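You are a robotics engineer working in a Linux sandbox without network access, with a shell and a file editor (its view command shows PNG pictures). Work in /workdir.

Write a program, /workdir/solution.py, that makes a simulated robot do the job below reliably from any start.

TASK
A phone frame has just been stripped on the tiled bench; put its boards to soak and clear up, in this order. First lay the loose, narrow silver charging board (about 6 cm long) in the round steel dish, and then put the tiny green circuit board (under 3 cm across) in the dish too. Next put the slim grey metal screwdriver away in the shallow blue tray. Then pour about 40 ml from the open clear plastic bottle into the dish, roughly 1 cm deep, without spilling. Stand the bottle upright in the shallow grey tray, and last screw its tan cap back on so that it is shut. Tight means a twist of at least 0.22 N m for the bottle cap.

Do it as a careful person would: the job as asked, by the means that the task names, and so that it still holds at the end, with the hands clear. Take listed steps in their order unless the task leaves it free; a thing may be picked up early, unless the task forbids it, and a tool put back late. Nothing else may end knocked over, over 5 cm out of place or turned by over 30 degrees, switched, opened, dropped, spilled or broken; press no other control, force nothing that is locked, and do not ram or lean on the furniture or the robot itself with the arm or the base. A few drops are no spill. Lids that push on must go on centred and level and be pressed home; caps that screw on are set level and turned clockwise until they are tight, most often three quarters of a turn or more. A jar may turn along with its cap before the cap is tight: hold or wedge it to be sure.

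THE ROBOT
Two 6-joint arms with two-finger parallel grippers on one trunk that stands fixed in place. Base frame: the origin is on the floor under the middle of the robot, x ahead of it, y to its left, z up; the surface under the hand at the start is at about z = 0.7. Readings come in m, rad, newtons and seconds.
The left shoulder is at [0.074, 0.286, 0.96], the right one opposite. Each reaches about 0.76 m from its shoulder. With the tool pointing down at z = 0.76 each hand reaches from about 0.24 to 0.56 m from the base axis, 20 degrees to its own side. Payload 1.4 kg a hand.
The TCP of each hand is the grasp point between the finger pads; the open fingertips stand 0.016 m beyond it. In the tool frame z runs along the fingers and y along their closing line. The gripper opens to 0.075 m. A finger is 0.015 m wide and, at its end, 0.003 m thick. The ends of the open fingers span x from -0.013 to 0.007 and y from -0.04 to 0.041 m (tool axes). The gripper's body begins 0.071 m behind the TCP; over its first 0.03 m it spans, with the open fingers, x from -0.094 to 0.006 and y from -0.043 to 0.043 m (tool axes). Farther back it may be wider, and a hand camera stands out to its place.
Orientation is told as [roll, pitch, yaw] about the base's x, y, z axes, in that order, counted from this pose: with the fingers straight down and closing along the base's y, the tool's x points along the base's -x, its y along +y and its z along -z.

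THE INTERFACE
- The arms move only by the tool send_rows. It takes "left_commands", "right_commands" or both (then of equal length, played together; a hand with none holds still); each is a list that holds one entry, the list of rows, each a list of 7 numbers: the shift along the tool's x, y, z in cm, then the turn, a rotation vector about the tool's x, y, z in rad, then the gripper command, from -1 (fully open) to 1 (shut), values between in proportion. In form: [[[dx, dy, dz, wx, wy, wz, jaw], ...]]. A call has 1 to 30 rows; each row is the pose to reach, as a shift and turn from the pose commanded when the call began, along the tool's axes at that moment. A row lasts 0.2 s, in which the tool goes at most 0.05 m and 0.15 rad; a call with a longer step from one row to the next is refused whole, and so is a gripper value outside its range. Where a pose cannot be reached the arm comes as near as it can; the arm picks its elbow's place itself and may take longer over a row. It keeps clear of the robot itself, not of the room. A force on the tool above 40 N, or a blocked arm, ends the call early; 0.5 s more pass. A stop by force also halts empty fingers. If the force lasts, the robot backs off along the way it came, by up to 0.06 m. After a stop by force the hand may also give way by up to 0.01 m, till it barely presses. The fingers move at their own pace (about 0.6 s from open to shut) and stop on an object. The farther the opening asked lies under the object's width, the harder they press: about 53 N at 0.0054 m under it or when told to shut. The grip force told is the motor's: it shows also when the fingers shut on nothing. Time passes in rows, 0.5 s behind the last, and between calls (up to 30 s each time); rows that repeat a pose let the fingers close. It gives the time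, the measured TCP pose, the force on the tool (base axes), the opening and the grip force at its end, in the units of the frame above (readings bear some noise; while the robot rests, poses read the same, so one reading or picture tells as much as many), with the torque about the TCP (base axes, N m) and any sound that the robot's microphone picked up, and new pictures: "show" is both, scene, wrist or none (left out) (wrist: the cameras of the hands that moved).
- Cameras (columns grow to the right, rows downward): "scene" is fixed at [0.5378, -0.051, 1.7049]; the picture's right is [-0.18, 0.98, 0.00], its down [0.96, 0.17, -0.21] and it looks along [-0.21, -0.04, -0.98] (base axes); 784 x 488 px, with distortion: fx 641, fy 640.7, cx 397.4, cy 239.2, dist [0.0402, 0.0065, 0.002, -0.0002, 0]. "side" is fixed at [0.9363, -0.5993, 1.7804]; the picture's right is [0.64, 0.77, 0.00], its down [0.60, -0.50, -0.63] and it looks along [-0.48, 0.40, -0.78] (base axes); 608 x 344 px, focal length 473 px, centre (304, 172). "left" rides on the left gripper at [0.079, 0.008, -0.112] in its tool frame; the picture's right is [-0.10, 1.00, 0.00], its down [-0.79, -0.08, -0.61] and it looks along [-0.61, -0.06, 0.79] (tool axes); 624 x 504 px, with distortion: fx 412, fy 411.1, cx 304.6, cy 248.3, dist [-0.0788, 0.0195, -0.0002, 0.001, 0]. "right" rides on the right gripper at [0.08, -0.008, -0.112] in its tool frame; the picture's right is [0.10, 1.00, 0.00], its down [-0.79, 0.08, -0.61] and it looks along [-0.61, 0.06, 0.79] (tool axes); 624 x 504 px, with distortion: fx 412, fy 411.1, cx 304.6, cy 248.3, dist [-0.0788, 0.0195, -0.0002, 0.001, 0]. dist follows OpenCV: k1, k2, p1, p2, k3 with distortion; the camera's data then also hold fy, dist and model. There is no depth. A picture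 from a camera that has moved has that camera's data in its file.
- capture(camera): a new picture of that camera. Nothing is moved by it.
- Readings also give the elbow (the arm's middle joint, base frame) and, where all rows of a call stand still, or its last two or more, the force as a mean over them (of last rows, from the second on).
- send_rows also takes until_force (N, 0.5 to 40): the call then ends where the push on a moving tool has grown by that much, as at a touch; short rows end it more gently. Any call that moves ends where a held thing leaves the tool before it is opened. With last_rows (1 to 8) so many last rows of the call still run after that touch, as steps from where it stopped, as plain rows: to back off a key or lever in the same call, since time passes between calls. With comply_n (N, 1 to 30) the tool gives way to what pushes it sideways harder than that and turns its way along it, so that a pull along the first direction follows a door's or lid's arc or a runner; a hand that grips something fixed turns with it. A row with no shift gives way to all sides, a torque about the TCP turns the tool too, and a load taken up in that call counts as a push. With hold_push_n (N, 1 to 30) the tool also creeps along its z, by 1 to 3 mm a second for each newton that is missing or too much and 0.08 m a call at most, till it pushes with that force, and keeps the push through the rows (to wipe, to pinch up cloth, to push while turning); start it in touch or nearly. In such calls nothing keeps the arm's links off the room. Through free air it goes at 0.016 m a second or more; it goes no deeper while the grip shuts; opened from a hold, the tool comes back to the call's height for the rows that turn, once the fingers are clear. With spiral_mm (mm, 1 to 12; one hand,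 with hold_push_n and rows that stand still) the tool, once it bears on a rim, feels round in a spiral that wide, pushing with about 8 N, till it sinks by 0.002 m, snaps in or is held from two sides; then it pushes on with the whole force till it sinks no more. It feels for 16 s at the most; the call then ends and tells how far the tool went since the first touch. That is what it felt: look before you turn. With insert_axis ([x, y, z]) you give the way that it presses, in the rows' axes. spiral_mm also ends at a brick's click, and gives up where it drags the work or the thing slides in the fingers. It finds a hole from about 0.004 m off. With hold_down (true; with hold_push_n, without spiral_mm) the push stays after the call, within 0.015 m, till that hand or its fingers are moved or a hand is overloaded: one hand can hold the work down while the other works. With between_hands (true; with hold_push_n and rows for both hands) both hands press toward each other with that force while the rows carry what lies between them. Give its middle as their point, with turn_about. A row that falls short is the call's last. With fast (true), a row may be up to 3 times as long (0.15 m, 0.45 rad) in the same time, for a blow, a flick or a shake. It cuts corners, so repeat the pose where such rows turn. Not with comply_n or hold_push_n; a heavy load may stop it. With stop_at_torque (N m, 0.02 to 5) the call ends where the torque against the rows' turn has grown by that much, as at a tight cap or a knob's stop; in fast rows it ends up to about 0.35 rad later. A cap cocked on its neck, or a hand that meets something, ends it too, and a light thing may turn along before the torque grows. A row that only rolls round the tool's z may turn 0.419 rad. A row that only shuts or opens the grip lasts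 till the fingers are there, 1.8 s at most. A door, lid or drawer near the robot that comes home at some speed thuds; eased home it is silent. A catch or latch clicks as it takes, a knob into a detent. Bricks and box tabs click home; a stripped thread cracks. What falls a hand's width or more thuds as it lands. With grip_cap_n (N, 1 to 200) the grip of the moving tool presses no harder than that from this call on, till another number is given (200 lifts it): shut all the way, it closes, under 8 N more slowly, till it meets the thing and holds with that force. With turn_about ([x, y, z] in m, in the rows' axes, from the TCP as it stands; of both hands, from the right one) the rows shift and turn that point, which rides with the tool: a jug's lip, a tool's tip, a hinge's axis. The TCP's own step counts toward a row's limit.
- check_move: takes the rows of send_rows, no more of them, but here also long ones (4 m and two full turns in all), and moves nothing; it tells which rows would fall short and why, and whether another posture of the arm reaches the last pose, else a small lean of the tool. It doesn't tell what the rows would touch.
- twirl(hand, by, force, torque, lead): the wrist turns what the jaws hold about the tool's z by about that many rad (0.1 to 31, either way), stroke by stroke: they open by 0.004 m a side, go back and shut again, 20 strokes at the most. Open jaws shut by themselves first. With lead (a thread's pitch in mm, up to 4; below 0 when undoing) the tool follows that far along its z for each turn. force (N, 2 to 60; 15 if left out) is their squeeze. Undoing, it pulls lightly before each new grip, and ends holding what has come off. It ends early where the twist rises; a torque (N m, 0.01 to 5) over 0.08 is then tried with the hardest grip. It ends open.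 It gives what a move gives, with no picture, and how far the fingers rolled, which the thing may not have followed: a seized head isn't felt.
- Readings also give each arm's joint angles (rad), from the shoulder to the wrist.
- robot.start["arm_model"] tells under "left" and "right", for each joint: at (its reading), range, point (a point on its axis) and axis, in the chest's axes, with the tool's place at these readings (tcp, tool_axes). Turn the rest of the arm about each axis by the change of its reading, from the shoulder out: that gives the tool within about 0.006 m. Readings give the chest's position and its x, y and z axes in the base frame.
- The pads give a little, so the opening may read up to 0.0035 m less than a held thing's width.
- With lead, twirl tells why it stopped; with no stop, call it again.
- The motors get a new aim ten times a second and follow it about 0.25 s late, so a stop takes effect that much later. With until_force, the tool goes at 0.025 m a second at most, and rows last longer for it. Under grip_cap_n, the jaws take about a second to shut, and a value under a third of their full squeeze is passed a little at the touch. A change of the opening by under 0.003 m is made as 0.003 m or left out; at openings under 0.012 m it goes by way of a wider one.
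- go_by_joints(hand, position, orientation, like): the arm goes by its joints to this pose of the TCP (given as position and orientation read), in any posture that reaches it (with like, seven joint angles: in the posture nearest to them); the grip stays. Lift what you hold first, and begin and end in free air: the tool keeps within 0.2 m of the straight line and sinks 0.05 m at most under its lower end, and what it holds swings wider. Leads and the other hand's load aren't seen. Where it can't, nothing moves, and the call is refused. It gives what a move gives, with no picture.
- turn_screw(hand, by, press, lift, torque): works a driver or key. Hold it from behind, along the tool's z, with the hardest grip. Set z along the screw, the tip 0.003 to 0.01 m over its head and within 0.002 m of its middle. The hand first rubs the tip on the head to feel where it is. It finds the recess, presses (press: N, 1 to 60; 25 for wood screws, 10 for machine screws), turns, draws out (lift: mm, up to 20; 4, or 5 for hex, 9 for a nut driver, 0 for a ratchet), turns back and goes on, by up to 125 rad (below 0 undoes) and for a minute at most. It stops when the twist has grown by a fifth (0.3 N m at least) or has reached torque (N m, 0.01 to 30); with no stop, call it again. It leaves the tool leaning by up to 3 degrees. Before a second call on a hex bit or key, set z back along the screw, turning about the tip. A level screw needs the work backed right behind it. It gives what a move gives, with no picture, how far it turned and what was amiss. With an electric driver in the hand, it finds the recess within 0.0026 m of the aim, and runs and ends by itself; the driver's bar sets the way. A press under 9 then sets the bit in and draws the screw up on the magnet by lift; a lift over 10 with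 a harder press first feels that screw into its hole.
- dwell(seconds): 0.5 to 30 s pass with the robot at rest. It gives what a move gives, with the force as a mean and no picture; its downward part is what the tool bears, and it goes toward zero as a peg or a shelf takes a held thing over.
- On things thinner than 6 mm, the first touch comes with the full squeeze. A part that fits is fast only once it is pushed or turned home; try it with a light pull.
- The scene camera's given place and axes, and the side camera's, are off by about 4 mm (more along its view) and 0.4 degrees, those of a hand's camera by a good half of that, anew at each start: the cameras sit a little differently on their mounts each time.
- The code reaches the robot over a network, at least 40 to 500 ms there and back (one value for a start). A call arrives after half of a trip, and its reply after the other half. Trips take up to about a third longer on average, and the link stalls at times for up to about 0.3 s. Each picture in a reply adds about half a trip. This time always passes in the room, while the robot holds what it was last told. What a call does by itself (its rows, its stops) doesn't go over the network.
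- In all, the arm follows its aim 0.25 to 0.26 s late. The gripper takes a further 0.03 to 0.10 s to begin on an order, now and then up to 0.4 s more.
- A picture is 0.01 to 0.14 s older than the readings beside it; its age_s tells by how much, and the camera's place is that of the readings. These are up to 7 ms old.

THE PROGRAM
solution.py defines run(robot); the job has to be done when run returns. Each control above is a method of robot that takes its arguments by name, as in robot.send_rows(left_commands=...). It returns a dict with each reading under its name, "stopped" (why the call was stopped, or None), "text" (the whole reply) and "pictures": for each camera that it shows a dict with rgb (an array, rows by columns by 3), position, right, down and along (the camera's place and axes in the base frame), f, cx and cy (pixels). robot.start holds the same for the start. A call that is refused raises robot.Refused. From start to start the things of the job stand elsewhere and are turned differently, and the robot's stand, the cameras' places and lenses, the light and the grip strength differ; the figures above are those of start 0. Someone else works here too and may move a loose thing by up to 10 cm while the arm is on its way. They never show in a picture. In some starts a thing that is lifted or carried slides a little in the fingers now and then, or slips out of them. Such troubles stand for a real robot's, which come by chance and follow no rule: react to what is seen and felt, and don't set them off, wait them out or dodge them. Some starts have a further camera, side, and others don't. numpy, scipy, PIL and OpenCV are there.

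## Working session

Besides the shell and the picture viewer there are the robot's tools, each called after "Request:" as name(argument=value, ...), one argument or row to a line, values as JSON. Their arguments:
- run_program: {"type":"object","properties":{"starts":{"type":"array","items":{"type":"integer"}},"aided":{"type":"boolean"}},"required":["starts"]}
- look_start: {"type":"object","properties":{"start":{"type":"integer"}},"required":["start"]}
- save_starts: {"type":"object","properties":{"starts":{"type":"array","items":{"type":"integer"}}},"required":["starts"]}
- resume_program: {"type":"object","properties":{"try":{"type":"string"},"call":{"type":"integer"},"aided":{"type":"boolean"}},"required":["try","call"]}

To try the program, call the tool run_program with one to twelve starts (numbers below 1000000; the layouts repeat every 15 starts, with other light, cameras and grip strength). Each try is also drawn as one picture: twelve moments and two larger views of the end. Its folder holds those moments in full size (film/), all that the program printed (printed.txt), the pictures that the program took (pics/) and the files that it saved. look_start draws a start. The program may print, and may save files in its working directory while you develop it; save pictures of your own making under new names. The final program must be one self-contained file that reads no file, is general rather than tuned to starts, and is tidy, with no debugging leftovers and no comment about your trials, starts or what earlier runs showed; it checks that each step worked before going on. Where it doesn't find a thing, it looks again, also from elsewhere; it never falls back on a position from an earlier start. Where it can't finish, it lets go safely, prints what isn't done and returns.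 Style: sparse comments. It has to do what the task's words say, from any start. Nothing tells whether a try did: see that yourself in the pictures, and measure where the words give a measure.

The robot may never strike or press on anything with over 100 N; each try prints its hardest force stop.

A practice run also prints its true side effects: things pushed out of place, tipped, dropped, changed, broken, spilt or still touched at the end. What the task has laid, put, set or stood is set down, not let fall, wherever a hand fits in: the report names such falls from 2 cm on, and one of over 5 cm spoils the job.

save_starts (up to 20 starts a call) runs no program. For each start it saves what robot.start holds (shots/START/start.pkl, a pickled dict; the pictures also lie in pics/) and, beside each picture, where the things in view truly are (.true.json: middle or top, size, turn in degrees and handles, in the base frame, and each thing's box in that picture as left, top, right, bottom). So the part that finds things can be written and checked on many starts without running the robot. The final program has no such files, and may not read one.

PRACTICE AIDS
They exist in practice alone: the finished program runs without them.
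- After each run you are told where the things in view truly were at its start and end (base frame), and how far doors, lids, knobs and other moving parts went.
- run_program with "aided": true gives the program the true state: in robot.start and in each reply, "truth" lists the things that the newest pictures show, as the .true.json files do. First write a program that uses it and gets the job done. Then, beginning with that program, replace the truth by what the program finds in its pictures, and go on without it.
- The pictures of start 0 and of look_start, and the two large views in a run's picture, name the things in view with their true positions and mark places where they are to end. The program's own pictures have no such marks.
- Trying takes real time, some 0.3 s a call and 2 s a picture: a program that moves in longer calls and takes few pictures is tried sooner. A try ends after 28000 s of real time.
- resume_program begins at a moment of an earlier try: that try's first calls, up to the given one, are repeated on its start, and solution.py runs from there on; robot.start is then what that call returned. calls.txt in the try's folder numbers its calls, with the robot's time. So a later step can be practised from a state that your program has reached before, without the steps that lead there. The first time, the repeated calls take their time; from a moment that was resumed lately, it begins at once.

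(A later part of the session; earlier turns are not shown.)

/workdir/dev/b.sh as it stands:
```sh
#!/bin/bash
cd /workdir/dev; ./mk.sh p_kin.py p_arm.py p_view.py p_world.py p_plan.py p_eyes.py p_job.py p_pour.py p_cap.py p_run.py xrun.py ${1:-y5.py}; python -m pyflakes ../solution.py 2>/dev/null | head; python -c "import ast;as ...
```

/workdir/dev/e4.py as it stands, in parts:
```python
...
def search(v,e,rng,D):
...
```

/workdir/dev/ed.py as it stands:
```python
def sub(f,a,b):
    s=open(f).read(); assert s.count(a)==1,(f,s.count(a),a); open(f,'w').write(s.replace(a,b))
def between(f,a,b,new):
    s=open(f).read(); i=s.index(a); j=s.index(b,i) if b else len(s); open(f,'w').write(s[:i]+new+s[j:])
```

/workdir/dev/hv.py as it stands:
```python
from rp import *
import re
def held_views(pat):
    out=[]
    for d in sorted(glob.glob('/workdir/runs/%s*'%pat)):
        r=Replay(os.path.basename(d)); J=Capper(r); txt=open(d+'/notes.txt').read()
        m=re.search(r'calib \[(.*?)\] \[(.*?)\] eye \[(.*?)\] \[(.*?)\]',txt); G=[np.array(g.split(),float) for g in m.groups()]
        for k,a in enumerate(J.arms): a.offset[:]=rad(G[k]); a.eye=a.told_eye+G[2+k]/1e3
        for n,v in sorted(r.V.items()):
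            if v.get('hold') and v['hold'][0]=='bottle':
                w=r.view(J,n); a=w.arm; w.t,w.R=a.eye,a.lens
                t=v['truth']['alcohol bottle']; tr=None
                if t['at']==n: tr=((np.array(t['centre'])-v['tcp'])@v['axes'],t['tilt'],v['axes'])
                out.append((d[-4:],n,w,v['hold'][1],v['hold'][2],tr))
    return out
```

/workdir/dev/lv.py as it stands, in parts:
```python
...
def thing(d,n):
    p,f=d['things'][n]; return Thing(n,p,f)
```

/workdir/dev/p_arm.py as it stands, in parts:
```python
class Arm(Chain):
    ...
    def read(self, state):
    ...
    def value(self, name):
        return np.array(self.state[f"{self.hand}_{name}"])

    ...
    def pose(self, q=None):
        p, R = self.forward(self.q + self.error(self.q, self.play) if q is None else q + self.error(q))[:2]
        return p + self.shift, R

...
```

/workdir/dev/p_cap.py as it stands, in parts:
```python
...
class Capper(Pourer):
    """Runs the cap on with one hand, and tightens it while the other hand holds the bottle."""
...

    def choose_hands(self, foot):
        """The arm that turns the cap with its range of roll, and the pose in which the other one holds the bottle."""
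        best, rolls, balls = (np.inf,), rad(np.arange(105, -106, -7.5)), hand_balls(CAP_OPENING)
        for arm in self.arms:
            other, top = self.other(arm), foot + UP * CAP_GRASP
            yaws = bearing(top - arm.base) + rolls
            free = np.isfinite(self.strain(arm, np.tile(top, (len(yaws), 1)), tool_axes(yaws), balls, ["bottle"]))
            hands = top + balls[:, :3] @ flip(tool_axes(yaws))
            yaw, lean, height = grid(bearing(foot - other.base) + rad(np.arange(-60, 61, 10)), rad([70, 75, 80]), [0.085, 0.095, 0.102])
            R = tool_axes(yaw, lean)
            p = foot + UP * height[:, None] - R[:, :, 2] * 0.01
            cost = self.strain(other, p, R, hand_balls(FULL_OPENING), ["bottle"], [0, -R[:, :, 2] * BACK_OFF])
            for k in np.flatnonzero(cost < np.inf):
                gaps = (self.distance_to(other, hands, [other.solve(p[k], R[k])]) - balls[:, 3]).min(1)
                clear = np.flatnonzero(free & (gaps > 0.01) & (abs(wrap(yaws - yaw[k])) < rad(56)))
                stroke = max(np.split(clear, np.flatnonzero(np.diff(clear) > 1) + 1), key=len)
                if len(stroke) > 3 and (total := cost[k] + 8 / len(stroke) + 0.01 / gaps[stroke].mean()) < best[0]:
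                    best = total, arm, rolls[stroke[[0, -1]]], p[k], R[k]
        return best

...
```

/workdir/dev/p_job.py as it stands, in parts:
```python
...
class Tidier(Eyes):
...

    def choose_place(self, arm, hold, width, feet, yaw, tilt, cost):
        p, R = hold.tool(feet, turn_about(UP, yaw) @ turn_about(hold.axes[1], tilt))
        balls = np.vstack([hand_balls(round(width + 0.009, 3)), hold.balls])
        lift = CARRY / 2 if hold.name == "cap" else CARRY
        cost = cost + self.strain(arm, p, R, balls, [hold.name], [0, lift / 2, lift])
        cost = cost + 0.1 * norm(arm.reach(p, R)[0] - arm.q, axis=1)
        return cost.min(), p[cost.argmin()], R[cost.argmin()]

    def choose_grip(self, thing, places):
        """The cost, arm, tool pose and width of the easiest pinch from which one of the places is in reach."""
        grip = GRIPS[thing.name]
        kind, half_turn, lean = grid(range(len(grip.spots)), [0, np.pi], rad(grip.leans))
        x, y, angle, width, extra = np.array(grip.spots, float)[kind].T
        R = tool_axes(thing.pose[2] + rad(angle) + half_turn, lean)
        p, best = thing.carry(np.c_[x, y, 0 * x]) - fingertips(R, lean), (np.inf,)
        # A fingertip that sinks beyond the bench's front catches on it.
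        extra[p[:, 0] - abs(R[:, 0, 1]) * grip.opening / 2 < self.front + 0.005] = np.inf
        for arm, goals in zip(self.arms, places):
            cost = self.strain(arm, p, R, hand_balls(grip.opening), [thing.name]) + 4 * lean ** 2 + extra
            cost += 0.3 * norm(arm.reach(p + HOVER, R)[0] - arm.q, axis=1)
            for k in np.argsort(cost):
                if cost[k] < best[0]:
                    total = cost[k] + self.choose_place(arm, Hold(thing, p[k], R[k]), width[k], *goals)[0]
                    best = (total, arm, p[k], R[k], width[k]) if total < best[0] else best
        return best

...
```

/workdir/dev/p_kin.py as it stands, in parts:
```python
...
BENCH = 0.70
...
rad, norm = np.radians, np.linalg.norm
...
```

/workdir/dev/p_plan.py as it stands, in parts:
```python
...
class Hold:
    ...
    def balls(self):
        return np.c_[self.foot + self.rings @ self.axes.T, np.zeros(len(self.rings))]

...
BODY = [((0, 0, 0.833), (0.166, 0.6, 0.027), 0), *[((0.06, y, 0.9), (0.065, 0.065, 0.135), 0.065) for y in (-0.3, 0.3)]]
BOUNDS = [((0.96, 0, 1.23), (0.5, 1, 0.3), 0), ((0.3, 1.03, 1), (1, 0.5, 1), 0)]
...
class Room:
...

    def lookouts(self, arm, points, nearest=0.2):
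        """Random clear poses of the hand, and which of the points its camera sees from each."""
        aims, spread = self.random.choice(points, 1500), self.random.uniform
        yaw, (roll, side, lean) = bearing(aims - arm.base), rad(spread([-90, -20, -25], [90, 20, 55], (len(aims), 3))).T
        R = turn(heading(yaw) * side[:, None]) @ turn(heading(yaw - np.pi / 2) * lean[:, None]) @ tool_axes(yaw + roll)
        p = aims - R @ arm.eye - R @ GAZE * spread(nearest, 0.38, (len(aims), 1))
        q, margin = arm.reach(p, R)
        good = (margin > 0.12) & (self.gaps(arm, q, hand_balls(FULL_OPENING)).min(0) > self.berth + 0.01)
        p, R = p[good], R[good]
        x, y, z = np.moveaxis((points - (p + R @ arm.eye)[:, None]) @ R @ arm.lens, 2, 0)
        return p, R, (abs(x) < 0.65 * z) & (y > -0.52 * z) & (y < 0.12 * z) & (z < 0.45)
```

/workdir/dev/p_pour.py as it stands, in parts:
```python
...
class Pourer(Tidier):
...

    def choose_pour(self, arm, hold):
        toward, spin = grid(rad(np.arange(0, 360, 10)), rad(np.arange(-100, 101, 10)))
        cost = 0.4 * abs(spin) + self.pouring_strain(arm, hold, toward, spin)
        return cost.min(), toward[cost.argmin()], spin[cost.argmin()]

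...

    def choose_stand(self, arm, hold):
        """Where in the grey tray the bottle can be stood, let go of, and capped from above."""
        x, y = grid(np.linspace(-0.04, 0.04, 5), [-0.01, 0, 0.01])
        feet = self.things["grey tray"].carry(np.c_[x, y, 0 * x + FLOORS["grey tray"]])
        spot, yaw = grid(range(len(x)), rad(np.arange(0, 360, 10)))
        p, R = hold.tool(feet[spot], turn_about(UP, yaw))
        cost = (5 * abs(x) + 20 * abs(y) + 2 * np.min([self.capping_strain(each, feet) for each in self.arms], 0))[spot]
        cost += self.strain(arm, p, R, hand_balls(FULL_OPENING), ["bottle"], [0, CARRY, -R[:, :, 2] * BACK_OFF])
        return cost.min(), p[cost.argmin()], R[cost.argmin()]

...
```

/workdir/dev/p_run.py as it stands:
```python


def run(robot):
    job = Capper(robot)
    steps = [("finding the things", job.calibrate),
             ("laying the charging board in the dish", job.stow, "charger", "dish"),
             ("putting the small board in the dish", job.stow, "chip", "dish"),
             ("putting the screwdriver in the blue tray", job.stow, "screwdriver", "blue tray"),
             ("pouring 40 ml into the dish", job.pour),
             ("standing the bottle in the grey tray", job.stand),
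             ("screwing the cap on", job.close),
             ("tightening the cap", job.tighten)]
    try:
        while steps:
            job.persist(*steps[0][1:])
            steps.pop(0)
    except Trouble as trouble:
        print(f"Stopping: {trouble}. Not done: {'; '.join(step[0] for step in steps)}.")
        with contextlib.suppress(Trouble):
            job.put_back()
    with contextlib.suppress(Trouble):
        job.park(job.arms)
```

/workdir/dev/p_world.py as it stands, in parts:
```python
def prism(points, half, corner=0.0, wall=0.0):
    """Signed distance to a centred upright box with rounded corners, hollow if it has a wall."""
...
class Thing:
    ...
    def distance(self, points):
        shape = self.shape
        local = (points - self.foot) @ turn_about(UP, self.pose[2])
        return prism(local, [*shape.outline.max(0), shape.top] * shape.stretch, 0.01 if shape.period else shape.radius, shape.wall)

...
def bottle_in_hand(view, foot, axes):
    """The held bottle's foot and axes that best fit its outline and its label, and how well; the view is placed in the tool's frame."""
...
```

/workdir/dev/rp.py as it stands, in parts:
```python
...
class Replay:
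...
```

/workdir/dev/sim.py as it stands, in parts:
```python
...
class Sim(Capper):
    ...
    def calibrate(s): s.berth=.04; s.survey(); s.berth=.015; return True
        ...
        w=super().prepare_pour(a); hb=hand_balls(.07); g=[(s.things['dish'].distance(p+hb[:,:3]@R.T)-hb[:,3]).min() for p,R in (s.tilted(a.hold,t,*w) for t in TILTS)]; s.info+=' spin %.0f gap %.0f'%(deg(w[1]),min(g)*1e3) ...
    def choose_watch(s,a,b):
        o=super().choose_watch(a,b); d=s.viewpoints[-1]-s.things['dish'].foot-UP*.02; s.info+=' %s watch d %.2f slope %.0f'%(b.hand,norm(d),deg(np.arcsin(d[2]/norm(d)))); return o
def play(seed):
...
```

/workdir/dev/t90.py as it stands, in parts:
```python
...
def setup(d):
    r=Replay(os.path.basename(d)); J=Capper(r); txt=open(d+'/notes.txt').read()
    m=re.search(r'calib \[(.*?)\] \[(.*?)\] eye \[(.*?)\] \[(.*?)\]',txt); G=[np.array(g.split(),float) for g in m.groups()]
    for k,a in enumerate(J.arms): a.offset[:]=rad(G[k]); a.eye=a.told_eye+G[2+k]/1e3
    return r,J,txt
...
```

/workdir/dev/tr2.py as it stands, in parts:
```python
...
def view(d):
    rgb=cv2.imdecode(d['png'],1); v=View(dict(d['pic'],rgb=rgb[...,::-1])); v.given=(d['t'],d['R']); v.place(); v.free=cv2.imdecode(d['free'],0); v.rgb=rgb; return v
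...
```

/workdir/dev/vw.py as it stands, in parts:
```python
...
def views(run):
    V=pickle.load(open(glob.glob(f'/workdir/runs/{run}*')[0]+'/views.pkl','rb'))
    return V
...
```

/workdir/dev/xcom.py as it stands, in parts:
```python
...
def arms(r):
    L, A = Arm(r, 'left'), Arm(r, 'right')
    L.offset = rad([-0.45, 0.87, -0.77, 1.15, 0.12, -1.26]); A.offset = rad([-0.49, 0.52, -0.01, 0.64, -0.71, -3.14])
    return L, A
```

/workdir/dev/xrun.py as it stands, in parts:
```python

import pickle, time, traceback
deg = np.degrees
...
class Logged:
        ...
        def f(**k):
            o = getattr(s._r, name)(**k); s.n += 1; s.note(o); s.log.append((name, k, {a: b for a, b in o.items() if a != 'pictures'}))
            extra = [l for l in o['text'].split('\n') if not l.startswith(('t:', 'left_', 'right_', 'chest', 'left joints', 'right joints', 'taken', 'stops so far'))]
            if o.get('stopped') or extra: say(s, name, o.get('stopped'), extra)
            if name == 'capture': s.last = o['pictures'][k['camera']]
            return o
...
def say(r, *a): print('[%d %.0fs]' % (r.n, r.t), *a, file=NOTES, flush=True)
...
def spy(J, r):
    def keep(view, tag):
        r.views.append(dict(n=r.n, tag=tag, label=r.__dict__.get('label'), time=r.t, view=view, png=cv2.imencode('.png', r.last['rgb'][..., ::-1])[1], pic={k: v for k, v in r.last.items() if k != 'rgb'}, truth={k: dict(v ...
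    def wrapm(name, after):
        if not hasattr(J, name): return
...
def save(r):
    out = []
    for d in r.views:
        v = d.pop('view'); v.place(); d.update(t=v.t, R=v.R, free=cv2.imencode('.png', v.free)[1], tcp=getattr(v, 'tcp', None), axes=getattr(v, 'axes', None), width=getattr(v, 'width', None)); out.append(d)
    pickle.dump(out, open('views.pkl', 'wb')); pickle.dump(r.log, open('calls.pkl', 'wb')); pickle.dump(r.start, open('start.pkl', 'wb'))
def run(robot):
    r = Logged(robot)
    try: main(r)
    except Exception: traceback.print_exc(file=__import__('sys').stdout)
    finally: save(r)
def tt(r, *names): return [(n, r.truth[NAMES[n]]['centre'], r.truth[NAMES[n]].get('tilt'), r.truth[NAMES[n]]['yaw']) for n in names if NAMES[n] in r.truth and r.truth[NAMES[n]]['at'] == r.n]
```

```bash
cd /workdir/dev; export OMP_NUM_THREADS=1; cat > t93.py <<'EOF'
from t90 import *
for d in sorted(sum([glob.glob('/workdir/runs/%s*'%a) for a in sys.argv[1:]],[])):
    if not os.path.exists(d+'/views.pkl'): continue
    r,J,txt=setup(d); caps=[n for n,v in sorted(r.V.items()) if v.get('hold') and v['hold'][0]=='cap' and not v.get('label')]
    for n in caps:
        if all(c[0]=='send_rows' for c in r.C[n:n+6]):
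            v=r.V[n]; a=J.arms[v['tag']=='right']; a.q=None; out=[]; nxt=r.V[min(k for k in r.V if k>n)]; b=nxt['things']['bottle']; mouth=np.r_[b[0][:2],b[1]+.156]; g=nxt['hold'][1] if nxt.get('hold') and nxt['hold'][0]=='cap' else v['hold'][1]
            for i in range(n,n+6):
                a.read(r.C[i][2]); p,R=a.pose()
                if i>n+1: out.append('%+.0f F%.0f'%(((p+R@g)[2]-mouth[2])*1e3,a.value('contact_force')[2]))
            print(d[-13:],a.hand[0],n,'FAIL' if re.search(r'\[%d \d+s\] >>> .*neck'%(n+6),txt) else 'ok  ',' | '.join(out),'grasp',(g*1e3).round(1),'w %.1f'%(a.width*1e3),'reach %.2f'%norm((mouth-a.base)[:2]))
EOF
timeout 570 python t93.py 058 060 061 062
```

```text
060_start1006 r 214 ok   -5 F2 | -6 F1 | -9 F-0 | -14 F0 grasp [ 0.4  0.  12.4] w 31.3 reach 0.33
060_start1007 r 217 ok   -6 F3 | -5 F2 | -12 F-1 | -17 F-1 grasp [ 1.5  0.  15. ] w 31.2 reach 0.35
060_start1009 r 218 ok   -3 F2 | -4 F-1 | -9 F-1 | -13 F1 grasp [ 1.5 -0.  14.9] w 31.4 reach 0.36
/060_start241 r 234 ok   -6 F2 | -4 F1 | -10 F-1 | -15 F-1 grasp [ 1.4  0.  15.1] w 31.7 reach 0.31
/060_start259 r 232 ok   -2 F2 | -1 F1 | -7 F-0 | -12 F-0 grasp [ 1.8  0.  11.4] w 31.2 reach 0.38
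061_start1006 r 220 ok   +6 F4 | -4 F1 | -9 F1 | -13 F0 grasp [ 1.3  0.  15.3] w 31.7 reach 0.32
061_start1007 r 232 ok   -4 F2 | -5 F1 | -10 F-0 | -14 F-1 grasp [ 3.5  0.  14.8] w 31.2 reach 0.35
061_start1009 r 231 FAIL -3 F3 | -3 F2 | +1 F4 | -1 F6 grasp [ 3.3 -0.  14.5] w 31.2 reach 0.36
061_start1009 r 245 ok   -5 F3 | -3 F-0 | -10 F-1 | -14 F-1 grasp [ 3.4 -0.  14.4] w 31.2 reach 0.36
/061_start241 r 354 ok   -4 F3 | -6 F1 | -11 F-1 | -16 F-1 grasp [ 0.3  0.  15.3] w 31.7 reach 0.33
/061_start259 r 261 ok   -3 F3 | -3 F1 | -11 F-1 | -14 F1 grasp [ 2.2  0.  14.4] w 31.5 reach 0.36
/061_start267 r 221 ok   -5 F1 | -5 F1 | -9 F-1 | -15 F0 grasp [ 2.2  0.  14.2] w 31.5 reach 0.27
062_start1011 r 228 FAIL -3 F2 | -2 F1 | +1 F2 | -0 F7 grasp [ 1.8  0.  14.5] w 31.6 reach 0.37
062_start1011 r 242 FAIL -3 F3 | -2 F2 | +1 F3 | -1 F8 grasp [ 1.8  0.  14.5] w 31.6 reach 0.37
062_start1011 r 256 ok   -2 F3 | -4 F-0 | -9 F-0 | -14 F0 grasp [ 1.5 -0.  14.9] w 31.2 reach 0.37
062_start1012 r 254 ok   -7 F3 | -5 F1 | -13 F-1 | -16 F-0 grasp [ 0.3  0.  15.2] w 31.7 reach 0.24
062_start1013 r 236 ok   -3 F2 | -3 F-0 | -10 F-1 | -14 F1 grasp [ 0.3  0.  16.1] w 31.5 reach 0.34
062_start1014 r 240 ok   -5 F3 | -5 F1 | -12 F0 | -17 F0 grasp [ 1.4  0.  15.3] w 31.8 reach 0.32
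062_start1015 r 279 ok   -4 F1 | -2 F1 | -12 F0 | -14 F1 grasp [ 3.1  0.  14.6] w 31.4 reach 0.40
062_start1017 r 249 ok   -7 F2 | -7 F1 | -12 F-0 | -17 F0 grasp [ 0.5 -0.  15.3] w 31.7 reach 0.27
062_start1018 r 246 FAIL -5 F2 | -5 F2 | -1 F4 | -2 F7 grasp [ 0.8  0.  14. ] w 31.9 reach 0.37
062_start1018 r 260 ok   -6 F1 | -5 F1 | -2 F2 | -16 F2 grasp [ 0.4  0.  14.5] w 31.9 reach 0.37
062_start1019 r 210 ok   -4 F2 | -5 F0 | -8 F0 | -14 F-1 grasp [ 0.6  0.  15.2] w 31.8 reach 0.27
```

```bash
cd /workdir/dev; sed -n 98,255p p_view.py
```

```text
    return np.clip((value - low) / (high - low), 0, 1)


class View:
    """A picture as log brightness, blueness and greenness, with the pose of its camera."""

    MIX = np.array([[0.33, 0.34, 0.33], [-1, 0, 1], [-0.5, 1, -0.5]], np.float32)

    def __init__(self, picture):
        light = np.log(cv2.GaussianBlur(picture["rgb"].astype(np.float32), (0, 0), 0.7) + 10)
        self.image = light @ self.MIX.T
        self.free = np.ones(light.shape[:2], np.uint8)
        self.focus = np.array([picture["f"], picture.get("fy", picture["f"])])
        self.centre = np.array([picture["cx"], picture["cy"]])
        self.dist = np.array(picture.get("dist", np.zeros(5)))
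        self.t = np.array(picture["position"], float)
        self.R = nearest_rotation(np.column_stack([picture["right"], picture["down"], picture["along"]]))
        self.given, self.arm, self.matches = (self.t, self.R), None, []
        self.noise, self.spread = np.zeros(6), np.repeat([0.005, rad(0.45)], 3)
        cv2.rectangle(self.free, (0, 0), self.free.shape[::-1], 0, 7)
        self.place()

    def tint(self):
        """The bench's colour in this picture."""
        pixels = self.project(np.moveaxis(np.mgrid[0.25:0.7:0.005, -0.45:0.45:0.005, BENCH:BENCH + 0.1], 0, -1)[:, :, 0])
        colours = self.sample(pixels)[self.shows(pixels)]
        colours = colours[colours[:, 1] <= np.percentile(colours[:, 1], 60)] if len(colours) else np.zeros((1, 3))
        return np.float32([np.percentile(colours[:, 0], 75), *np.median(colours[:, 1:], 0)])

    def place(self):
        self.t, self.R = self.given[0] + self.noise[:3], turn(self.noise[3:]) @ self.given[1]

    def project(self, points):
        c = (points - self.t) @ self.R
        x, y = np.moveaxis(np.clip(c[..., :2] / np.maximum(c[..., 2:], 1e-3), -1.3, 1.3), -1, 0)
        k1, k2, p1, p2, k3 = self.dist
        r = x * x + y * y
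        scale = 1 + r * (k1 + r * (k2 + r * k3))
        bent = [x * scale + 2 * p1 * x * y + p2 * (r + 2 * x * x), y * scale + 2 * p2 * x * y + p1 * (r + 2 * y * y)]
        return np.stack(bent, -1) * self.focus + self.centre

    def shows(self, pixels):
        return map_coordinates(self.free, [pixels[..., 1], pixels[..., 0]], order=0) > 0

    def sample(self, pixels, image=None):
        u = pixels.astype(np.float32)
        image = self.image if image is None else image
        return cv2.remap(image, u[..., 0], u[..., 1], cv2.INTER_LINEAR, borderMode=cv2.BORDER_REPLICATE)

    def cover(self, mask, points, margin, value=0):
        hull = cv2.convexHull(np.int32(np.round(self.project(points))))
        cv2.fillConvexPoly(mask, hull, value)
        return cv2.polylines(mask, [hull], True, 0, 2 * margin + 1)

    def hide(self, centres, radii):
        for pixel, radius in zip(self.project(centres), radii * self.focus[0] / ((centres - self.t) @ self.R[:, 2])):
            cv2.circle(self.free, np.int32(pixel), int(radius) + 3, 0, -1)

    def slopes(self, points, shift):
        return (self.project(points + shift * 1e-4) - self.project(points)) / 1e-4

    def match(self, points, tangents, reach, polarity=None):
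        """Which of the points have an edge within reach pixels, that edge's pixel, and its normal."""
        pixels, way = self.project(points), self.slopes(points, tangents)
        way /= norm(way, axis=1)[:, None] + 1e-9
        normals, steps = way[:, ::-1] * [1, -1], np.arange(-reach - 0.75, reach + 0.8, 0.25)
        lines = pixels[:, None] + steps[:, None] * normals[:, None]
        profile = sum(self.sample(lines + side * way[:, None]) for side in (-1.5, 0, 1.5)) / 3
        change = profile[:, 6:] - profile[:, :-6]
        strength = norm(change, axis=2) if polarity is None else change @ polarity
        peak = np.pad((strength[:, 1:-1] >= strength[:, 2:]) & (strength[:, 1:-1] >= strength[:, :-2]), [(0, 0), (1, 1)])
        strength = strength * peak
        best = (strength * np.exp(-0.5 * (steps[3:-3] / reach) ** 2)).argmax(1)
        rows = np.arange(len(points))
        good = (strength[rows, best] > 0.03) & self.shows(pixels) & self.shows(lines[rows, best + 3])
        return good, lines[rows, best + 3][good], normals[good]

    def misfit(self, points, pixels, normals):
        """Distances to matched edges in pixels, and their change for a shift of the points."""
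        gain = np.stack([(self.slopes(points, axis) * normals).sum(1) for axis in np.eye(3)], 1)
        return ((self.project(points) - pixels) * normals).sum(1), gain

    def without(self, things):
        """The usable pixels, less these things; a tray's floor stays."""
        free = self.free.copy()
        for thing in things:
            shape = thing.shape
            rims = [thing.carry(shape.points + UP * z) for z in (0, shape.top)]
            if ((np.vstack(rims) - self.t) @ self.R[:, 2]).min() < 0.01:
                continue
            clear = np.ones_like(free)
            self.cover(clear, np.vstack(rims), 3)
            if "tray" in thing.name:
                inner = [thing.carry(shape.points - shape.normals * 0.008 + UP * z) for z in (0, shape.top)]
                clear |= np.bitwise_and(*[self.cover(np.zeros_like(free), rim, 1, 1) for rim in inner])
            free &= clear
        return free

    def bench_front(self):
        """The x at which the bench begins: the farthest of the strong steps that run right across."""
        x = np.arange(0.14, 0.42, 0.002)
        pixels = self.project(np.dstack(np.broadcast_arrays(x[:, None], np.arange(-0.3, 0.4, 0.004), BENCH)))
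        plan = median_filter(self.sample(pixels), (9, 1, 1))
        steps = np.ma.median(np.ma.array(norm(plan[4:] - plan[:-4], axis=2), mask=~self.shows(pixels[2:-2])), 1).filled(0)
        return x[2:-2][steps > 0.75 * steps.max()].max() - 0.002

    def cues(self, low, high, z, step, free):
        """Cue maps of the level plane at height z, rows along x and columns along y."""
        x, y = np.meshgrid(*(np.arange(a, b, step) for a, b in zip(low, high)), indexing="ij")
        pixels = self.project(np.dstack([x, y, np.full(x.shape, z)]))
        seen = self.sample(pixels, free) > 0
        if seen.sum() < 200:
            return None
        zoom = np.median(norm(np.diff(pixels, axis=1), axis=2)[seen[:, 1:]])
        plan = self.sample(pixels, cv2.GaussianBlur(self.image, (0, 0), max(zoom * 0.4, 0.1)))
        shade, blue, green = np.moveaxis(plan - self.tint, 2, 0)
        slope = (cv2.Sobel(plan, -1, 0, 1) + 1j * cv2.Sobel(plan, -1, 1, 0)) / 8
        edge = slope[..., 0] ** 2 + 0.5 * slope[..., 1] ** 2 + slope[..., 2] ** 2
        grain = 9 * np.median(abs(edge[seen]))
        faint, sharp = (edge / (abs(edge) + max(min(grain, 0.03 ** 2), least ** 2)) for least in (0.014, 0.05))
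        level = np.uint8(np.clip(np.where(seen, shade, np.median(shade[seen])) * 60 + 180, 0, 255))
        light = shade + 3 - cv2.medianBlur(level, int(0.025 / step) * 2 + 1) / 60
        maps = dict(blue=ramp(blue, 0.6, 1.0), grey=ramp(blue, 0.05, 0.2) - ramp(blue, 0.6, 1.0), tan=ramp(-blue, 0, 0.12),
                    green=ramp(green, 0.03, 0.14) * ramp(-blue, -0.6, -0.4), red=ramp(-green, 0.2, 0.4),
                    dark=ramp(-light, 0.08, 0.5), bright=ramp(light, 0.05, 0.3), black=ramp(-shade, 0.5, 1.1),
                    busy=abs(faint), sharp=abs(sharp), hidden=0 * light, edge=faint, hard=sharp)
        return {name: np.where(seen, m, name == "hidden") for name, m in maps.items()}, np.dstack([x, y])

    def scores(self, name, low, high, free, front=0.0):
        """For each place in the box, how well the thing fits there, and its pose; what lies off the bench does not count."""
        shape, (bias, rim, inside, around) = SHAPES[name], LOOKS[name]
        pad, layers = shape.half * shape.step, 0
        for z in shape.levels:
            found = self.cues(np.subtract(low, pad), np.add(high, pad), BENCH + z, shape.step, free)
            if found is None:
                return np.array([-9.0]), np.zeros((1, 3))
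            maps, places = found
            edge, body, ring = (sum(weight * maps[cue] for cue, weight in cues.items()) + 0 * maps["busy"] for cues in (rim, inside, around))
            ring = np.where(places[..., 0] > front + 0.005, ring, np.median(ring[maps["hidden"] == 0]))
            layers += np.float32([edge.real, edge.imag, body, ring]) / len(shape.levels)
        best, yaws = np.full(places.shape[:2], -99.0), np.zeros(places.shape[:2])
        for yaw in np.linspace(0, shape.period, int(shape.period * shape.radius / shape.step / 2.6) + 1, endpoint=False):
            score = sum(cv2.filter2D(layer, -1, kernel) for layer, kernel in zip(layers, shape.stamps(yaw)))
            yaws[score > best], best = yaw, np.maximum(score, best)
        best -= 9 * ramp(front - places[..., 0], -0.008, 0.016)
        core = np.s_[shape.half:-shape.half, shape.half:-shape.half]
        return best[core].ravel() + bias, np.dstack([places, yaws])[core].reshape(-1, 3)


FINGER_EDGE = np.array([[-32.5, -0.5, -25], [-5.9, -0.5, 12.5], [6.5, -0.5, 12.5], [6.5, 2, 12.5], [6.5, 6.6, -13.6], [6.5, 19.9, -45]]) / 1000
FINGER_BULK = np.vstack([FINGER_EDGE, [[-0.056, 0, -0.058], [0.0065, 0.024, -0.058]]])


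def finger(points, side, width):
    return (points + [0, width / 2, 0]) * [1, side, 1]
```

```bash
cd /workdir/dev; export OMP_NUM_THREADS=1; cat > /tmp/e.py <<'EOF'
import sys; sys.path.insert(0,'/workdir/dev')
from ed import *
sub('xrun.py',"    def keep(view, tag):\n","    def keep(view, tag):\n        view = copy.copy(view); view.image = None\n")
sub('xrun.py',"    finally: save(r)","    finally: say(r, 'peak MB', resource.getrusage(0).ru_maxrss // 1024); save(r)")
sub('xrun.py',"import pickle, time, traceback","import pickle, time, traceback, resource")
EOF
python /tmp/e.py; cat > t94.py <<'EOF'
from sim import *
import resource, tracemalloc
print('base',resource.getrusage(0).ru_maxrss//1024)
for nm in ('lookouts','route','choose_watch','choose_pour','choose_stand','choose_hands','choose_place','choose_grip','drag'):
    def mk(f,nm):
        def g(*a,**k):
            tracemalloc.reset_peak(); b=tracemalloc.get_traced_memory()[0]; o=f(*a,**k); P[nm]=max(P.get(nm,0),(tracemalloc.get_traced_memory()[1]-b)>>20); return o
        return g
    setattr(Sim,nm,mk(getattr(Sim,nm),nm))
P={}; tracemalloc.start(); J,*_=play(11); J.lookouts(J.arms[0],np.random.rand(400,3)*[.3,.6,0]+[.3,-.3,.7]); print(P,resource.getrusage(0).ru_maxrss//1024)
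from hv import *
v=held_views('060_start259')[3]; tracemalloc.reset_peak(); b=tracemalloc.get_traced_memory()[0]; bottle_in_hand(v[2],v[3],v[4]); print('trk',(tracemalloc.get_traced_memory()[1]-b)>>20)
r=Replay('060_start259'); J=Capper(r); r.stop=40; tracemalloc.reset_peak(); b=tracemalloc.get_traced_memory()[0]
try: J.calibrate()
except Exception as e: print(repr(e))
print('calib',(tracemalloc.get_traced_memory()[1]-b)>>20,(tracemalloc.get_traced_memory()[0]-b)>>20)
EOF
python t94.py
```

```text
base 78
{'route': 152, 'choose_place': 3, 'choose_grip': 1, 'drag': 1, 'choose_pour': 15, 'choose_stand': 5, 'choose_watch': 29, 'choose_hands': 1, 'lookouts': 32} 284
trk 124
calib 133 28
```

```bash
cd /workdir/dev; export OMP_NUM_THREADS=1; cat > /tmp/e.py <<'EOF'
import sys; sys.path.insert(0,'/workdir/dev')
from ed import *
between('p_plan.py','        gaps = [centres[..., 2] - BENCH','    def gap_between_arms','''        gaps = itertools.chain([centres[..., 2] - BENCH + sink * (balls[:, 3] < 0.012)],
                               (prism(as_read - centre, *size) for centre, *size in BODY),
                               (prism(centres - [self.front, 0, 0] - centre, *size) for centre, *size in BOUNDS),
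                               (thing.distance(centres) for name, thing in self.things.items() if name not in skip))
        return np.array([(gap - balls[:, 3]).min(-1) for gap in gaps])

''')
EOF
python /tmp/e.py; python t94.py; ./b.sh
```

```text
base 78
{'route': 65, 'choose_place': 1, 'choose_grip': 0, 'drag': 0, 'choose_pour': 6, 'choose_stand': 2, 'choose_watch': 29, 'choose_hands': 0, 'lookouts': 14} 165
trk 124
calib 131 28
```

Request:
run_program(
  starts=[1020,1021,1022,1023,1024,1025,1031],
)

```text
start 1020: the program ran to its end; ended at 759 s after 307 calls; force stops 0; side effects: none; picture: runs/063_start1020/film.png
truly, at the start (base frame, m): charging board middle [0.334, 0.073, 0.702], turned 14.0 degrees; dish top [0.529, -0.134, 0.704], turned 172.0 degrees; small circuit board middle [0.327, 0.174, 0.701], turned -60.0 degrees; steel alcohol dish middle [0.529, -0.134, 0.716], turned 172.0 degrees; grey precision screwdriver middle [0.443, 0.214, 0.704], turned 33.0 degrees; board tray top [0.505, 0.061, 0.702], turned 6.0 degrees; alcohol bottle middle [0.611, -0.286, 0.778], turned 104.0 degrees; scrap tray top [0.363, -0.298, 0.702], turned -175.0 degrees; grey scrap tray middle [0.363, -0.298, 0.712], turned -175.0 degrees; bottle cap middle [0.39, -0.06, 0.711], turned -90.0 degrees; blue board tray middle [0.505, 0.061, 0.712], turned 6.0 degrees; stripped phone frame middle [0.65, -0.1, 0.703], turned -90.0 degrees; foil tape strip middle [0.634, -0.062, 0.702], turned -90.0 degrees; empty red can middle [0.616, 0.354, 0.768], turned -132.0 degrees; foil tape tail middle [0.654, -0.062, 0.702], turned to -0.2 degrees (shut 0.0, open 100.0)
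truly, at the end (base frame, m): charging board middle [0.533, -0.135, 0.706], turned 10.0 degrees; dish top [0.533, -0.133, 0.704], turned 172.0 degrees; small circuit board middle [0.528, -0.125, 0.708], turned 118.0 degrees; steel alcohol dish middle [0.533, -0.133, 0.716], turned 172.0 degrees; grey precision screwdriver middle [0.503, 0.061, 0.706], turned 31.0 degrees; board tray top [0.505, 0.061, 0.702], turned 6.0 degrees; alcohol bottle middle [0.349, -0.305, 0.78], turned 55.0 degrees; scrap tray top [0.363, -0.298, 0.702], turned -175.0 degrees; bottle cap middle [0.349, -0.305, 0.85], turned 35.0 degrees; grey scrap tray middle [0.363, -0.298, 0.712], turned -175.0 degrees
truly, parts that move: foil tape tail turns from 0 (shut) to 100 (open) degrees: -0.2 at the start, -0.2 to -0.2 on the way, -0.2 at the end; foil tape tail turns from 0 (shut) to 100 (open) degrees: -0.2 at the start, -0.2 to -0.2 on the way, -0.2 at the end; foil tape tail turns from 0 (shut) to 100 (open) degrees: 0.2 at the start, 0.2 to 0.2 on the way, 0.2 at the end; near board catch slides from 0 (shut) to 1 (open) mm: -0 at the start, -0 to -0 on the way, -0 at the end; far board catch slides from 0 (shut) to 1 (open) mm: -0 at the start, -0 to -0 on the way, -0 at the end; curved tweezers arm turns from 0 (shut) to 4 (open) degrees: -0 at the start, -0 to -0 on the way, -0 at the end
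Poured about 39 ml.

start 1021: the program ran to its end; ended at 733 s after 271 calls; force stops 0; side effects: none; picture: runs/063_start1021/film.png
truly, at the start (base frame, m): charging board middle [0.343, 0.184, 0.702], turned 65.0 degrees; dish top [0.42, 0.032, 0.704], turned -11.0 degrees; small circuit board middle [0.289, 0.127, 0.701], turned 68.0 degrees; steel alcohol dish middle [0.42, 0.032, 0.716], turned -11.0 degrees; grey precision screwdriver middle [0.245, 0.183, 0.704], turned -8.0 degrees; board tray top [0.47, 0.19, 0.702], turned -90.0 degrees; alcohol bottle middle [0.565, -0.203, 0.778], turned 98.0 degrees; scrap tray top [0.374, -0.211, 0.702], turned 143.0 degrees; grey scrap tray middle [0.374, -0.211, 0.712], turned 143.0 degrees; bottle cap middle [0.29, -0.01, 0.711], turned -90.0 degrees; blue board tray middle [0.47, 0.19, 0.712], turned -90.0 degrees; stripped phone frame middle [0.55, -0.05, 0.703], turned -90.0 degrees; foil tape strip middle [0.534, -0.012, 0.702], turned -90.0 degrees; foil tape tail middle [0.554, -0.012, 0.702], turned to -0.2 degrees (shut 0.0, open 100.0); empty red can middle [0.516, 0.404, 0.768], turned -132.0 degrees; foil tape tail middle [0.57, -0.012, 0.702], turned to 0.2 degrees (shut 0.0, open 100.0)
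truly, at the end (base frame, m): charging board middle [0.42, 0.033, 0.706], turned -19.0 degrees; dish top [0.42, 0.032, 0.704], turned -11.0 degrees; small circuit board middle [0.418, 0.033, 0.708], turned 70.0 degrees; steel alcohol dish middle [0.42, 0.032, 0.716], turned -11.0 degrees; grey precision screwdriver middle [0.468, 0.189, 0.706], turned 71.0 degrees; board tray top [0.47, 0.19, 0.702], turned -90.0 degrees; alcohol bottle middle [0.358, -0.209, 0.78], turned 154.0 degrees; scrap tray top [0.374, -0.211, 0.702], turned 143.0 degrees; bottle cap middle [0.358, -0.209, 0.85], turned 36.0 degrees; empty red can middle [0.516, 0.404, 0.768], turned -132.0 degrees; grey scrap tray middle [0.374, -0.211, 0.712], turned 143.0 degrees; narrow charger lead tip middle [0.543, -0.493, 0.703], turned 179.0 degrees; blue board tray middle [0.47, 0.19, 0.712], turned -90.0 degrees; sponge middle [0.38, -0.758, 0.716]
truly, parts that move: foil tape tail turns from 0 (shut) to 100 (open) degrees: -0.2 at the start, -0.2 to -0.2 on the way, -0.2 at the end; foil tape tail turns from 0 (shut) to 100 (open) degrees: 0.2 at the start, 0.2 to 0.2 on the way, 0.2 at the end; far board catch slides from 0 (shut) to 1 (open) mm: -0 at the start, -0 to -0 on the way, -0 at the end; near board catch slides from 0 (shut) to 1 (open) mm: -0 at the start, -0 to -0 on the way, -0 at the end; foil tape tail turns from 0 (shut) to 100 (open) degrees: -0.2 at the start, -0.2 to -0.2 on the way, -0.2 at the end
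Trying again: the charger is not between the fingers.
Poured about 41 ml.

start 1022: the program ran to its end; ended at 757 s after 310 calls; force stops 0; side effects: none; picture: runs/063_start1022/film.png
truly, at the start (base frame, m): charging board middle [0.277, 0.058, 0.702], turned -78.0 degrees; dish top [0.441, -0.006, 0.704], turned 129.0 degrees; small circuit board middle [0.31, 0.193, 0.701], turned 140.0 degrees; steel alcohol dish middle [0.441, -0.006, 0.716], turned 129.0 degrees; grey precision screwdriver middle [0.35, 0.237, 0.704], turned -20.0 degrees; board tray top [0.52, 0.19, 0.702], turned -90.0 degrees; alcohol bottle middle [0.586, -0.181, 0.778], turned 163.0 degrees; scrap tray top [0.407, -0.229, 0.702], turned -73.0 degrees; bottle cap middle [0.34, -0.01, 0.711], turned -90.0 degrees; grey scrap tray middle [0.407, -0.229, 0.712], turned -73.0 degrees; blue board tray middle [0.52, 0.19, 0.712], turned -90.0 degrees; foil tape strip middle [0.584, -0.012, 0.702], turned -90.0 degrees; stripped phone frame middle [0.6, -0.05, 0.703], turned -90.0 degrees; foil tape tail middle [0.604, -0.012, 0.702], turned to -0.2 degrees (shut 0.0, open 100.0); empty red can middle [0.566, 0.404, 0.768], turned -132.0 degrees; foil tape tail middle [0.62, -0.012, 0.702], turned to 0.2 degrees (shut 0.0, open 100.0)
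truly, at the end (base frame, m): charging board middle [0.441, -0.004, 0.706], turned -141.0 degrees; dish top [0.443, -0.005, 0.704], turned 128.0 degrees; small circuit board middle [0.443, -0.004, 0.708], turned 80.0 degrees; steel alcohol dish middle [0.443, -0.005, 0.716], turned 128.0 degrees; grey precision screwdriver middle [0.521, 0.188, 0.706], turned -70.0 degrees; board tray top [0.52, 0.19, 0.702], turned -90.0 degrees; alcohol bottle middle [0.398, -0.234, 0.78], turned 135.0 degrees; scrap tray top [0.408, -0.229, 0.702], turned -73.0 degrees; bottle cap middle [0.398, -0.234, 0.85], turned -4.0 degrees; grey scrap tray middle [0.408, -0.229, 0.712], turned -73.0 degrees; empty red can middle [0.566, 0.404, 0.768], turned -132.0 degrees
truly, parts that move: foil tape tail turns from 0 (shut) to 100 (open) degrees: -0.2 at the start, -0.2 to -0.2 on the way, -0.2 at the end; foil tape tail turns from 0 (shut) to 100 (open) degrees: 0.2 at the start, 0.2 to 0.2 on the way, 0.2 at the end; far board catch slides from 0 (shut) to 1 (open) mm: -0 at the start, -0 to -0 on the way, -0 at the end; near board catch slides from 0 (shut) to 1 (open) mm: -0 at the start, -0 to -0 on the way, -0 at the end; foil tape tail turns from 0 (shut) to 100 (open) degrees: -0.2 at the start, -0.2 to -0.2 on the way, -0.2 at the end
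Poured about 39 ml.
Trying again: the cap does not go over the neck.
Trying again: the cap does not go over the neck.
Trying again: the cap does not go over the neck.

start 1023: the program ran to its end; ended at 666 s after 264 calls; force stops 0; side effects: none; picture: runs/063_start1023/film.png
truly, at the start (base frame, m): charging board middle [0.374, 0.064, 0.702], turned -70.0 degrees; dish top [0.479, 0.01, 0.704], turned -144.0 degrees; small circuit board middle [0.272, 0.097, 0.701], turned 152.0 degrees; steel alcohol dish middle [0.479, 0.01, 0.716], turned -144.0 degrees; grey precision screwdriver middle [0.275, 0.33, 0.704], turned -80.0 degrees; board tray top [0.52, 0.19, 0.702], turned -90.0 degrees; alcohol bottle middle [0.591, -0.24, 0.778], turned 148.0 degrees; scrap tray top [0.34, -0.18, 0.702], turned 108.0 degrees; grey scrap tray middle [0.34, -0.18, 0.712], turned 108.0 degrees; bottle cap middle [0.34, -0.01, 0.711], turned -90.0 degrees; blue board tray middle [0.52, 0.19, 0.712], turned -90.0 degrees; foil tape strip middle [0.584, -0.012, 0.702], turned -90.0 degrees; foil tape tail middle [0.604, -0.012, 0.702], turned to -0.2 degrees (shut 0.0, open 100.0); stripped phone frame middle [0.6, -0.05, 0.703], turned -90.0 degrees; foil tape tail middle [0.62, -0.012, 0.702], turned to 0.2 degrees (shut 0.0, open 100.0); empty red can middle [0.566, 0.404, 0.768], turned -132.0 degrees
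truly, at the end (base frame, m): charging board middle [0.476, 0.01, 0.706], turned -30.0 degrees; dish top [0.479, 0.01, 0.704], turned -144.0 degrees; small circuit board middle [0.478, 0.012, 0.708], turned 53.0 degrees; steel alcohol dish middle [0.479, 0.01, 0.716], turned -144.0 degrees; grey precision screwdriver middle [0.517, 0.191, 0.706], turned -110.0 degrees; board tray top [0.52, 0.19, 0.702], turned -90.0 degrees; alcohol bottle middle [0.324, -0.184, 0.78], turned -167.0 degrees; scrap tray top [0.34, -0.18, 0.702], turned 108.0 degrees; bottle cap middle [0.324, -0.184, 0.85], turned 37.0 degrees; grey scrap tray middle [0.34, -0.18, 0.712], turned 108.0 degrees; empty red can middle [0.566, 0.404, 0.768], turned -132.0 degrees
truly, parts that move: foil tape tail turns from 0 (shut) to 100 (open) degrees: -0.2 at the start, -0.2 to -0.2 on the way, -0.2 at the end; foil tape tail turns from 0 (shut) to 100 (open) degrees: 0.2 at the start, 0.2 to 0.2 on the way, 0.2 at the end; near board catch slides from 0 (shut) to 1 (open) mm: -0 at the start, -0 to -0 on the way, -0 at the end; far board catch slides from 0 (shut) to 1 (open) mm: -0 at the start, -0 to -0 on the way, -0 at the end; curved tweezers arm turns from 0 (shut) to 4 (open) degrees: -0 at the start, -0 to -0 on the way, -0 at the end; foil tape tail turns from 0 (shut) to 100 (open) degrees: -0.2 at the start, -0.2 to -0.2 on the way, -0.2 at the end
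Poured about 40 ml.

start 1024: the program ran to its end; ended at 729 s after 289 calls; force stops 0; side effects: none; picture: runs/063_start1024/film.png
truly, at the start (base frame, m): charging board middle [0.351, 0.145, 0.702], turned 121.0 degrees; dish top [0.449, 0.091, 0.704], turned 64.0 degrees; small circuit board middle [0.324, 0.197, 0.701], turned 99.0 degrees; steel alcohol dish middle [0.449, 0.091, 0.716], turned 64.0 degrees; grey precision screwdriver middle [0.38, 0.282, 0.704], turned 151.0 degrees; board tray top [0.52, 0.29, 0.702], turned -90.0 degrees; alcohol bottle middle [0.587, -0.184, 0.778], turned 6.0 degrees; scrap tray top [0.382, -0.128, 0.702], turned 18.0 degrees; grey scrap tray middle [0.382, -0.128, 0.712], turned 18.0 degrees; bottle cap middle [0.34, 0.09, 0.711], turned -90.0 degrees; blue board tray middle [0.52, 0.29, 0.712], turned -90.0 degrees; foil tape strip middle [0.584, 0.088, 0.702], turned -90.0 degrees; foil tape tail middle [0.604, 0.088, 0.702], turned to -0.2 degrees (shut 0.0, open 100.0); stripped phone frame middle [0.6, 0.05, 0.703], turned -90.0 degrees; foil tape tail middle [0.62, 0.088, 0.702], turned to 0.2 degrees (shut 0.0, open 100.0); empty red can middle [0.566, 0.504, 0.768], turned -132.0 degrees
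truly, at the end (base frame, m): charging board middle [0.448, 0.087, 0.706], turned 145.0 degrees; dish top [0.452, 0.089, 0.704], turned 64.0 degrees; small circuit board middle [0.471, 0.081, 0.705], turned 49.0 degrees; steel alcohol dish middle [0.452, 0.089, 0.716], turned 64.0 degrees; grey precision screwdriver middle [0.521, 0.292, 0.706], turned 110.0 degrees; board tray top [0.52, 0.29, 0.702], turned -90.0 degrees; alcohol bottle middle [0.364, -0.14, 0.78], turned 54.0 degrees; scrap tray top [0.382, -0.128, 0.702], turned 17.0 degrees; bottle cap middle [0.364, -0.14, 0.85], turned -18.0 degrees; sponge middle [0.43, -0.658, 0.716]; empty red can middle [0.566, 0.504, 0.768], turned -132.0 degrees; blue phone cover middle [0.325, -0.745, 0.711], turned 0.0 degrees; blue board tray middle [0.52, 0.29, 0.712], turned -90.0 degrees; blue donor phone middle [0.325, -0.745, 0.706], turned 0.0 degrees; donor phone screen middle [0.325, -0.745, 0.701], slid to 0.0001 (shut 0.0, open 0.001); grey scrap tray middle [0.382, -0.128, 0.712], turned 17.0 degrees
truly, parts that move: foil tape tail turns from 0 (shut) to 100 (open) degrees: -0.2 at the start, -0.2 to -0.2 on the way, -0.2 at the end; foil tape tail turns from 0 (shut) to 100 (open) degrees: 0.2 at the start, 0.2 to 0.2 on the way, 0.2 at the end; far board catch slides from 0 (shut) to 1 (open) mm: -0 at the start, -0 to -0 on the way, -0 at the end; near board catch slides from 0 (shut) to 1 (open) mm: -0 at the start, -0 to -0 on the way, -0 at the end; foil tape tail turns from 0 (shut) to 100 (open) degrees: -0.2 at the start, -0.2 to -0.2 on the way, -0.2 at the end; donor phone screen slides from 0 (shut) to 1 (open) mm: 0.1 at the start, 0.1 to 0.1 on the way, 0.1 at the end
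Poured about 50 ml.

start 1025: the program ran to its end; ended at 718 s after 300 calls; force stops 0; side effects: none; picture: runs/063_start1025/film.png
truly, at the start (base frame, m): charging board middle [0.41, 0.084, 0.702], turned -163.0 degrees; dish top [0.435, -0.01, 0.704], turned 87.0 degrees; small circuit board middle [0.259, 0.103, 0.701], turned 40.0 degrees; steel alcohol dish middle [0.435, -0.01, 0.716], turned 87.0 degrees; grey precision screwdriver middle [0.362, 0.28, 0.704], turned -155.0 degrees; board tray top [0.52, 0.19, 0.702], turned -90.0 degrees; alcohol bottle middle [0.628, -0.363, 0.778], turned 97.0 degrees; scrap tray top [0.355, -0.263, 0.702], turned 58.0 degrees; bottle cap middle [0.34, -0.01, 0.711], turned -90.0 degrees; grey scrap tray middle [0.355, -0.263, 0.712], turned 58.0 degrees; blue board tray middle [0.52, 0.19, 0.712], turned -90.0 degrees; foil tape strip middle [0.584, -0.012, 0.702], turned -90.0 degrees; foil tape tail middle [0.604, -0.012, 0.702], turned to -0.2 degrees (shut 0.0, open 100.0); stripped phone frame middle [0.6, -0.05, 0.703], turned -90.0 degrees; foil tape tail middle [0.62, -0.012, 0.702], turned to 0.2 degrees (shut 0.0, open 100.0); empty red can middle [0.566, 0.404, 0.768], turned -132.0 degrees
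truly, at the end (base frame, m): charging board middle [0.434, -0.01, 0.706], turned 140.0 degrees; dish top [0.435, -0.01, 0.704], turned 87.0 degrees; small circuit board middle [0.437, -0.007, 0.708], turned 9.0 degrees; steel alcohol dish middle [0.435, -0.01, 0.716], turned 87.0 degrees; grey precision screwdriver middle [0.514, 0.186, 0.706], turned -110.0 degrees; board tray top [0.52, 0.19, 0.702], turned -90.0 degrees; alcohol bottle middle [0.349, -0.262, 0.78], turned 157.0 degrees; scrap tray top [0.355, -0.263, 0.702], turned 58.0 degrees; bottle cap middle [0.349, -0.262, 0.85], turned -17.0 degrees; grey scrap tray middle [0.355, -0.263, 0.712], turned 58.0 degrees; empty red can middle [0.566, 0.404, 0.768], turned -132.0 degrees
truly, parts that move: foil tape tail turns from 0 (shut) to 100 (open) degrees: -0.2 at the start, -0.2 to -0.2 on the way, -0.2 at the end; foil tape tail turns from 0 (shut) to 100 (open) degrees: 0.2 at the start, 0.2 to 0.2 on the way, 0.2 at the end; foil tape tail turns from 0 (shut) to 100 (open) degrees: -0.2 at the start, -0.2 to -0.2 on the way, -0.2 at the end; far board catch slides from 0 (shut) to 1 (open) mm: -0 at the start, -0 to -0 on the way, -0 at the end; near board catch slides from 0 (shut) to 1 (open) mm: -0 at the start, -0 to -0 on the way, -0 at the end
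Trying again: the charger is not between the fingers.
Poured about 43 ml.

start 1031: the program ran to its end; ended at 751 s after 301 calls; force stops 0; side effects: none; picture: runs/063_start1031/film.png
truly, at the start (base frame, m): charging board middle [0.376, -0.003, 0.702], turned 118.0 degrees; dish top [0.529, -0.006, 0.704], turned -31.0 degrees; small circuit board middle [0.529, 0.183, 0.701], turned -92.0 degrees; steel alcohol dish middle [0.529, -0.006, 0.716], turned -31.0 degrees; grey precision screwdriver middle [0.497, 0.293, 0.704], turned 108.0 degrees; board tray top [0.62, 0.19, 0.702], turned -90.0 degrees; alcohol bottle middle [0.641, -0.271, 0.778], turned 92.0 degrees; scrap tray top [0.444, -0.303, 0.702], turned -81.0 degrees; grey scrap tray middle [0.444, -0.303, 0.712], turned -81.0 degrees; bottle cap middle [0.44, -0.01, 0.711], turned -90.0 degrees; blue board tray middle [0.62, 0.19, 0.712], turned -90.0 degrees
truly, at the end (base frame, m): charging board middle [0.525, -0.006, 0.706], turned 120.0 degrees; dish top [0.527, -0.007, 0.704], turned -31.0 degrees; small circuit board middle [0.53, -0.01, 0.708], turned -42.0 degrees; steel alcohol dish middle [0.527, -0.007, 0.716], turned -31.0 degrees; grey precision screwdriver middle [0.633, 0.21, 0.706], turned 50.0 degrees; board tray top [0.62, 0.19, 0.702], turned -90.0 degrees; alcohol bottle middle [0.43, -0.307, 0.78], turned 82.0 degrees; scrap tray top [0.444, -0.303, 0.702], turned -81.0 degrees; bottle cap middle [0.43, -0.307, 0.85], turned -42.0 degrees; grey scrap tray middle [0.444, -0.303, 0.712], turned -81.0 degrees
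truly, parts that move: foil tape tail turns from 0 (shut) to 100 (open) degrees: -0.2 at the start, -0.2 to -0.2 on the way, -0.2 at the end; foil tape tail turns from 0 (shut) to 100 (open) degrees: 0.2 at the start, 0.2 to 0.2 on the way, 0.2 at the end; foil tape tail turns from 0 (shut) to 100 (open) degrees: -0.2 at the start, -0.2 to -0.2 on the way, -0.2 at the end; far board catch slides from 0 (shut) to 1 (open) mm: -0 at the start, -0 to -0 on the way, -0 at the end; near board catch slides from 0 (shut) to 1 (open) mm: -0 at the start, -0 to -0 on the way, -0 at the end
Trying again: the chip is not between the fingers.
Trying again: the left arm was stopped: stopped in row 2 (left hand): the held thing left the tool; the commanded pose is now the measured one.
Poured about 39 ml.
```

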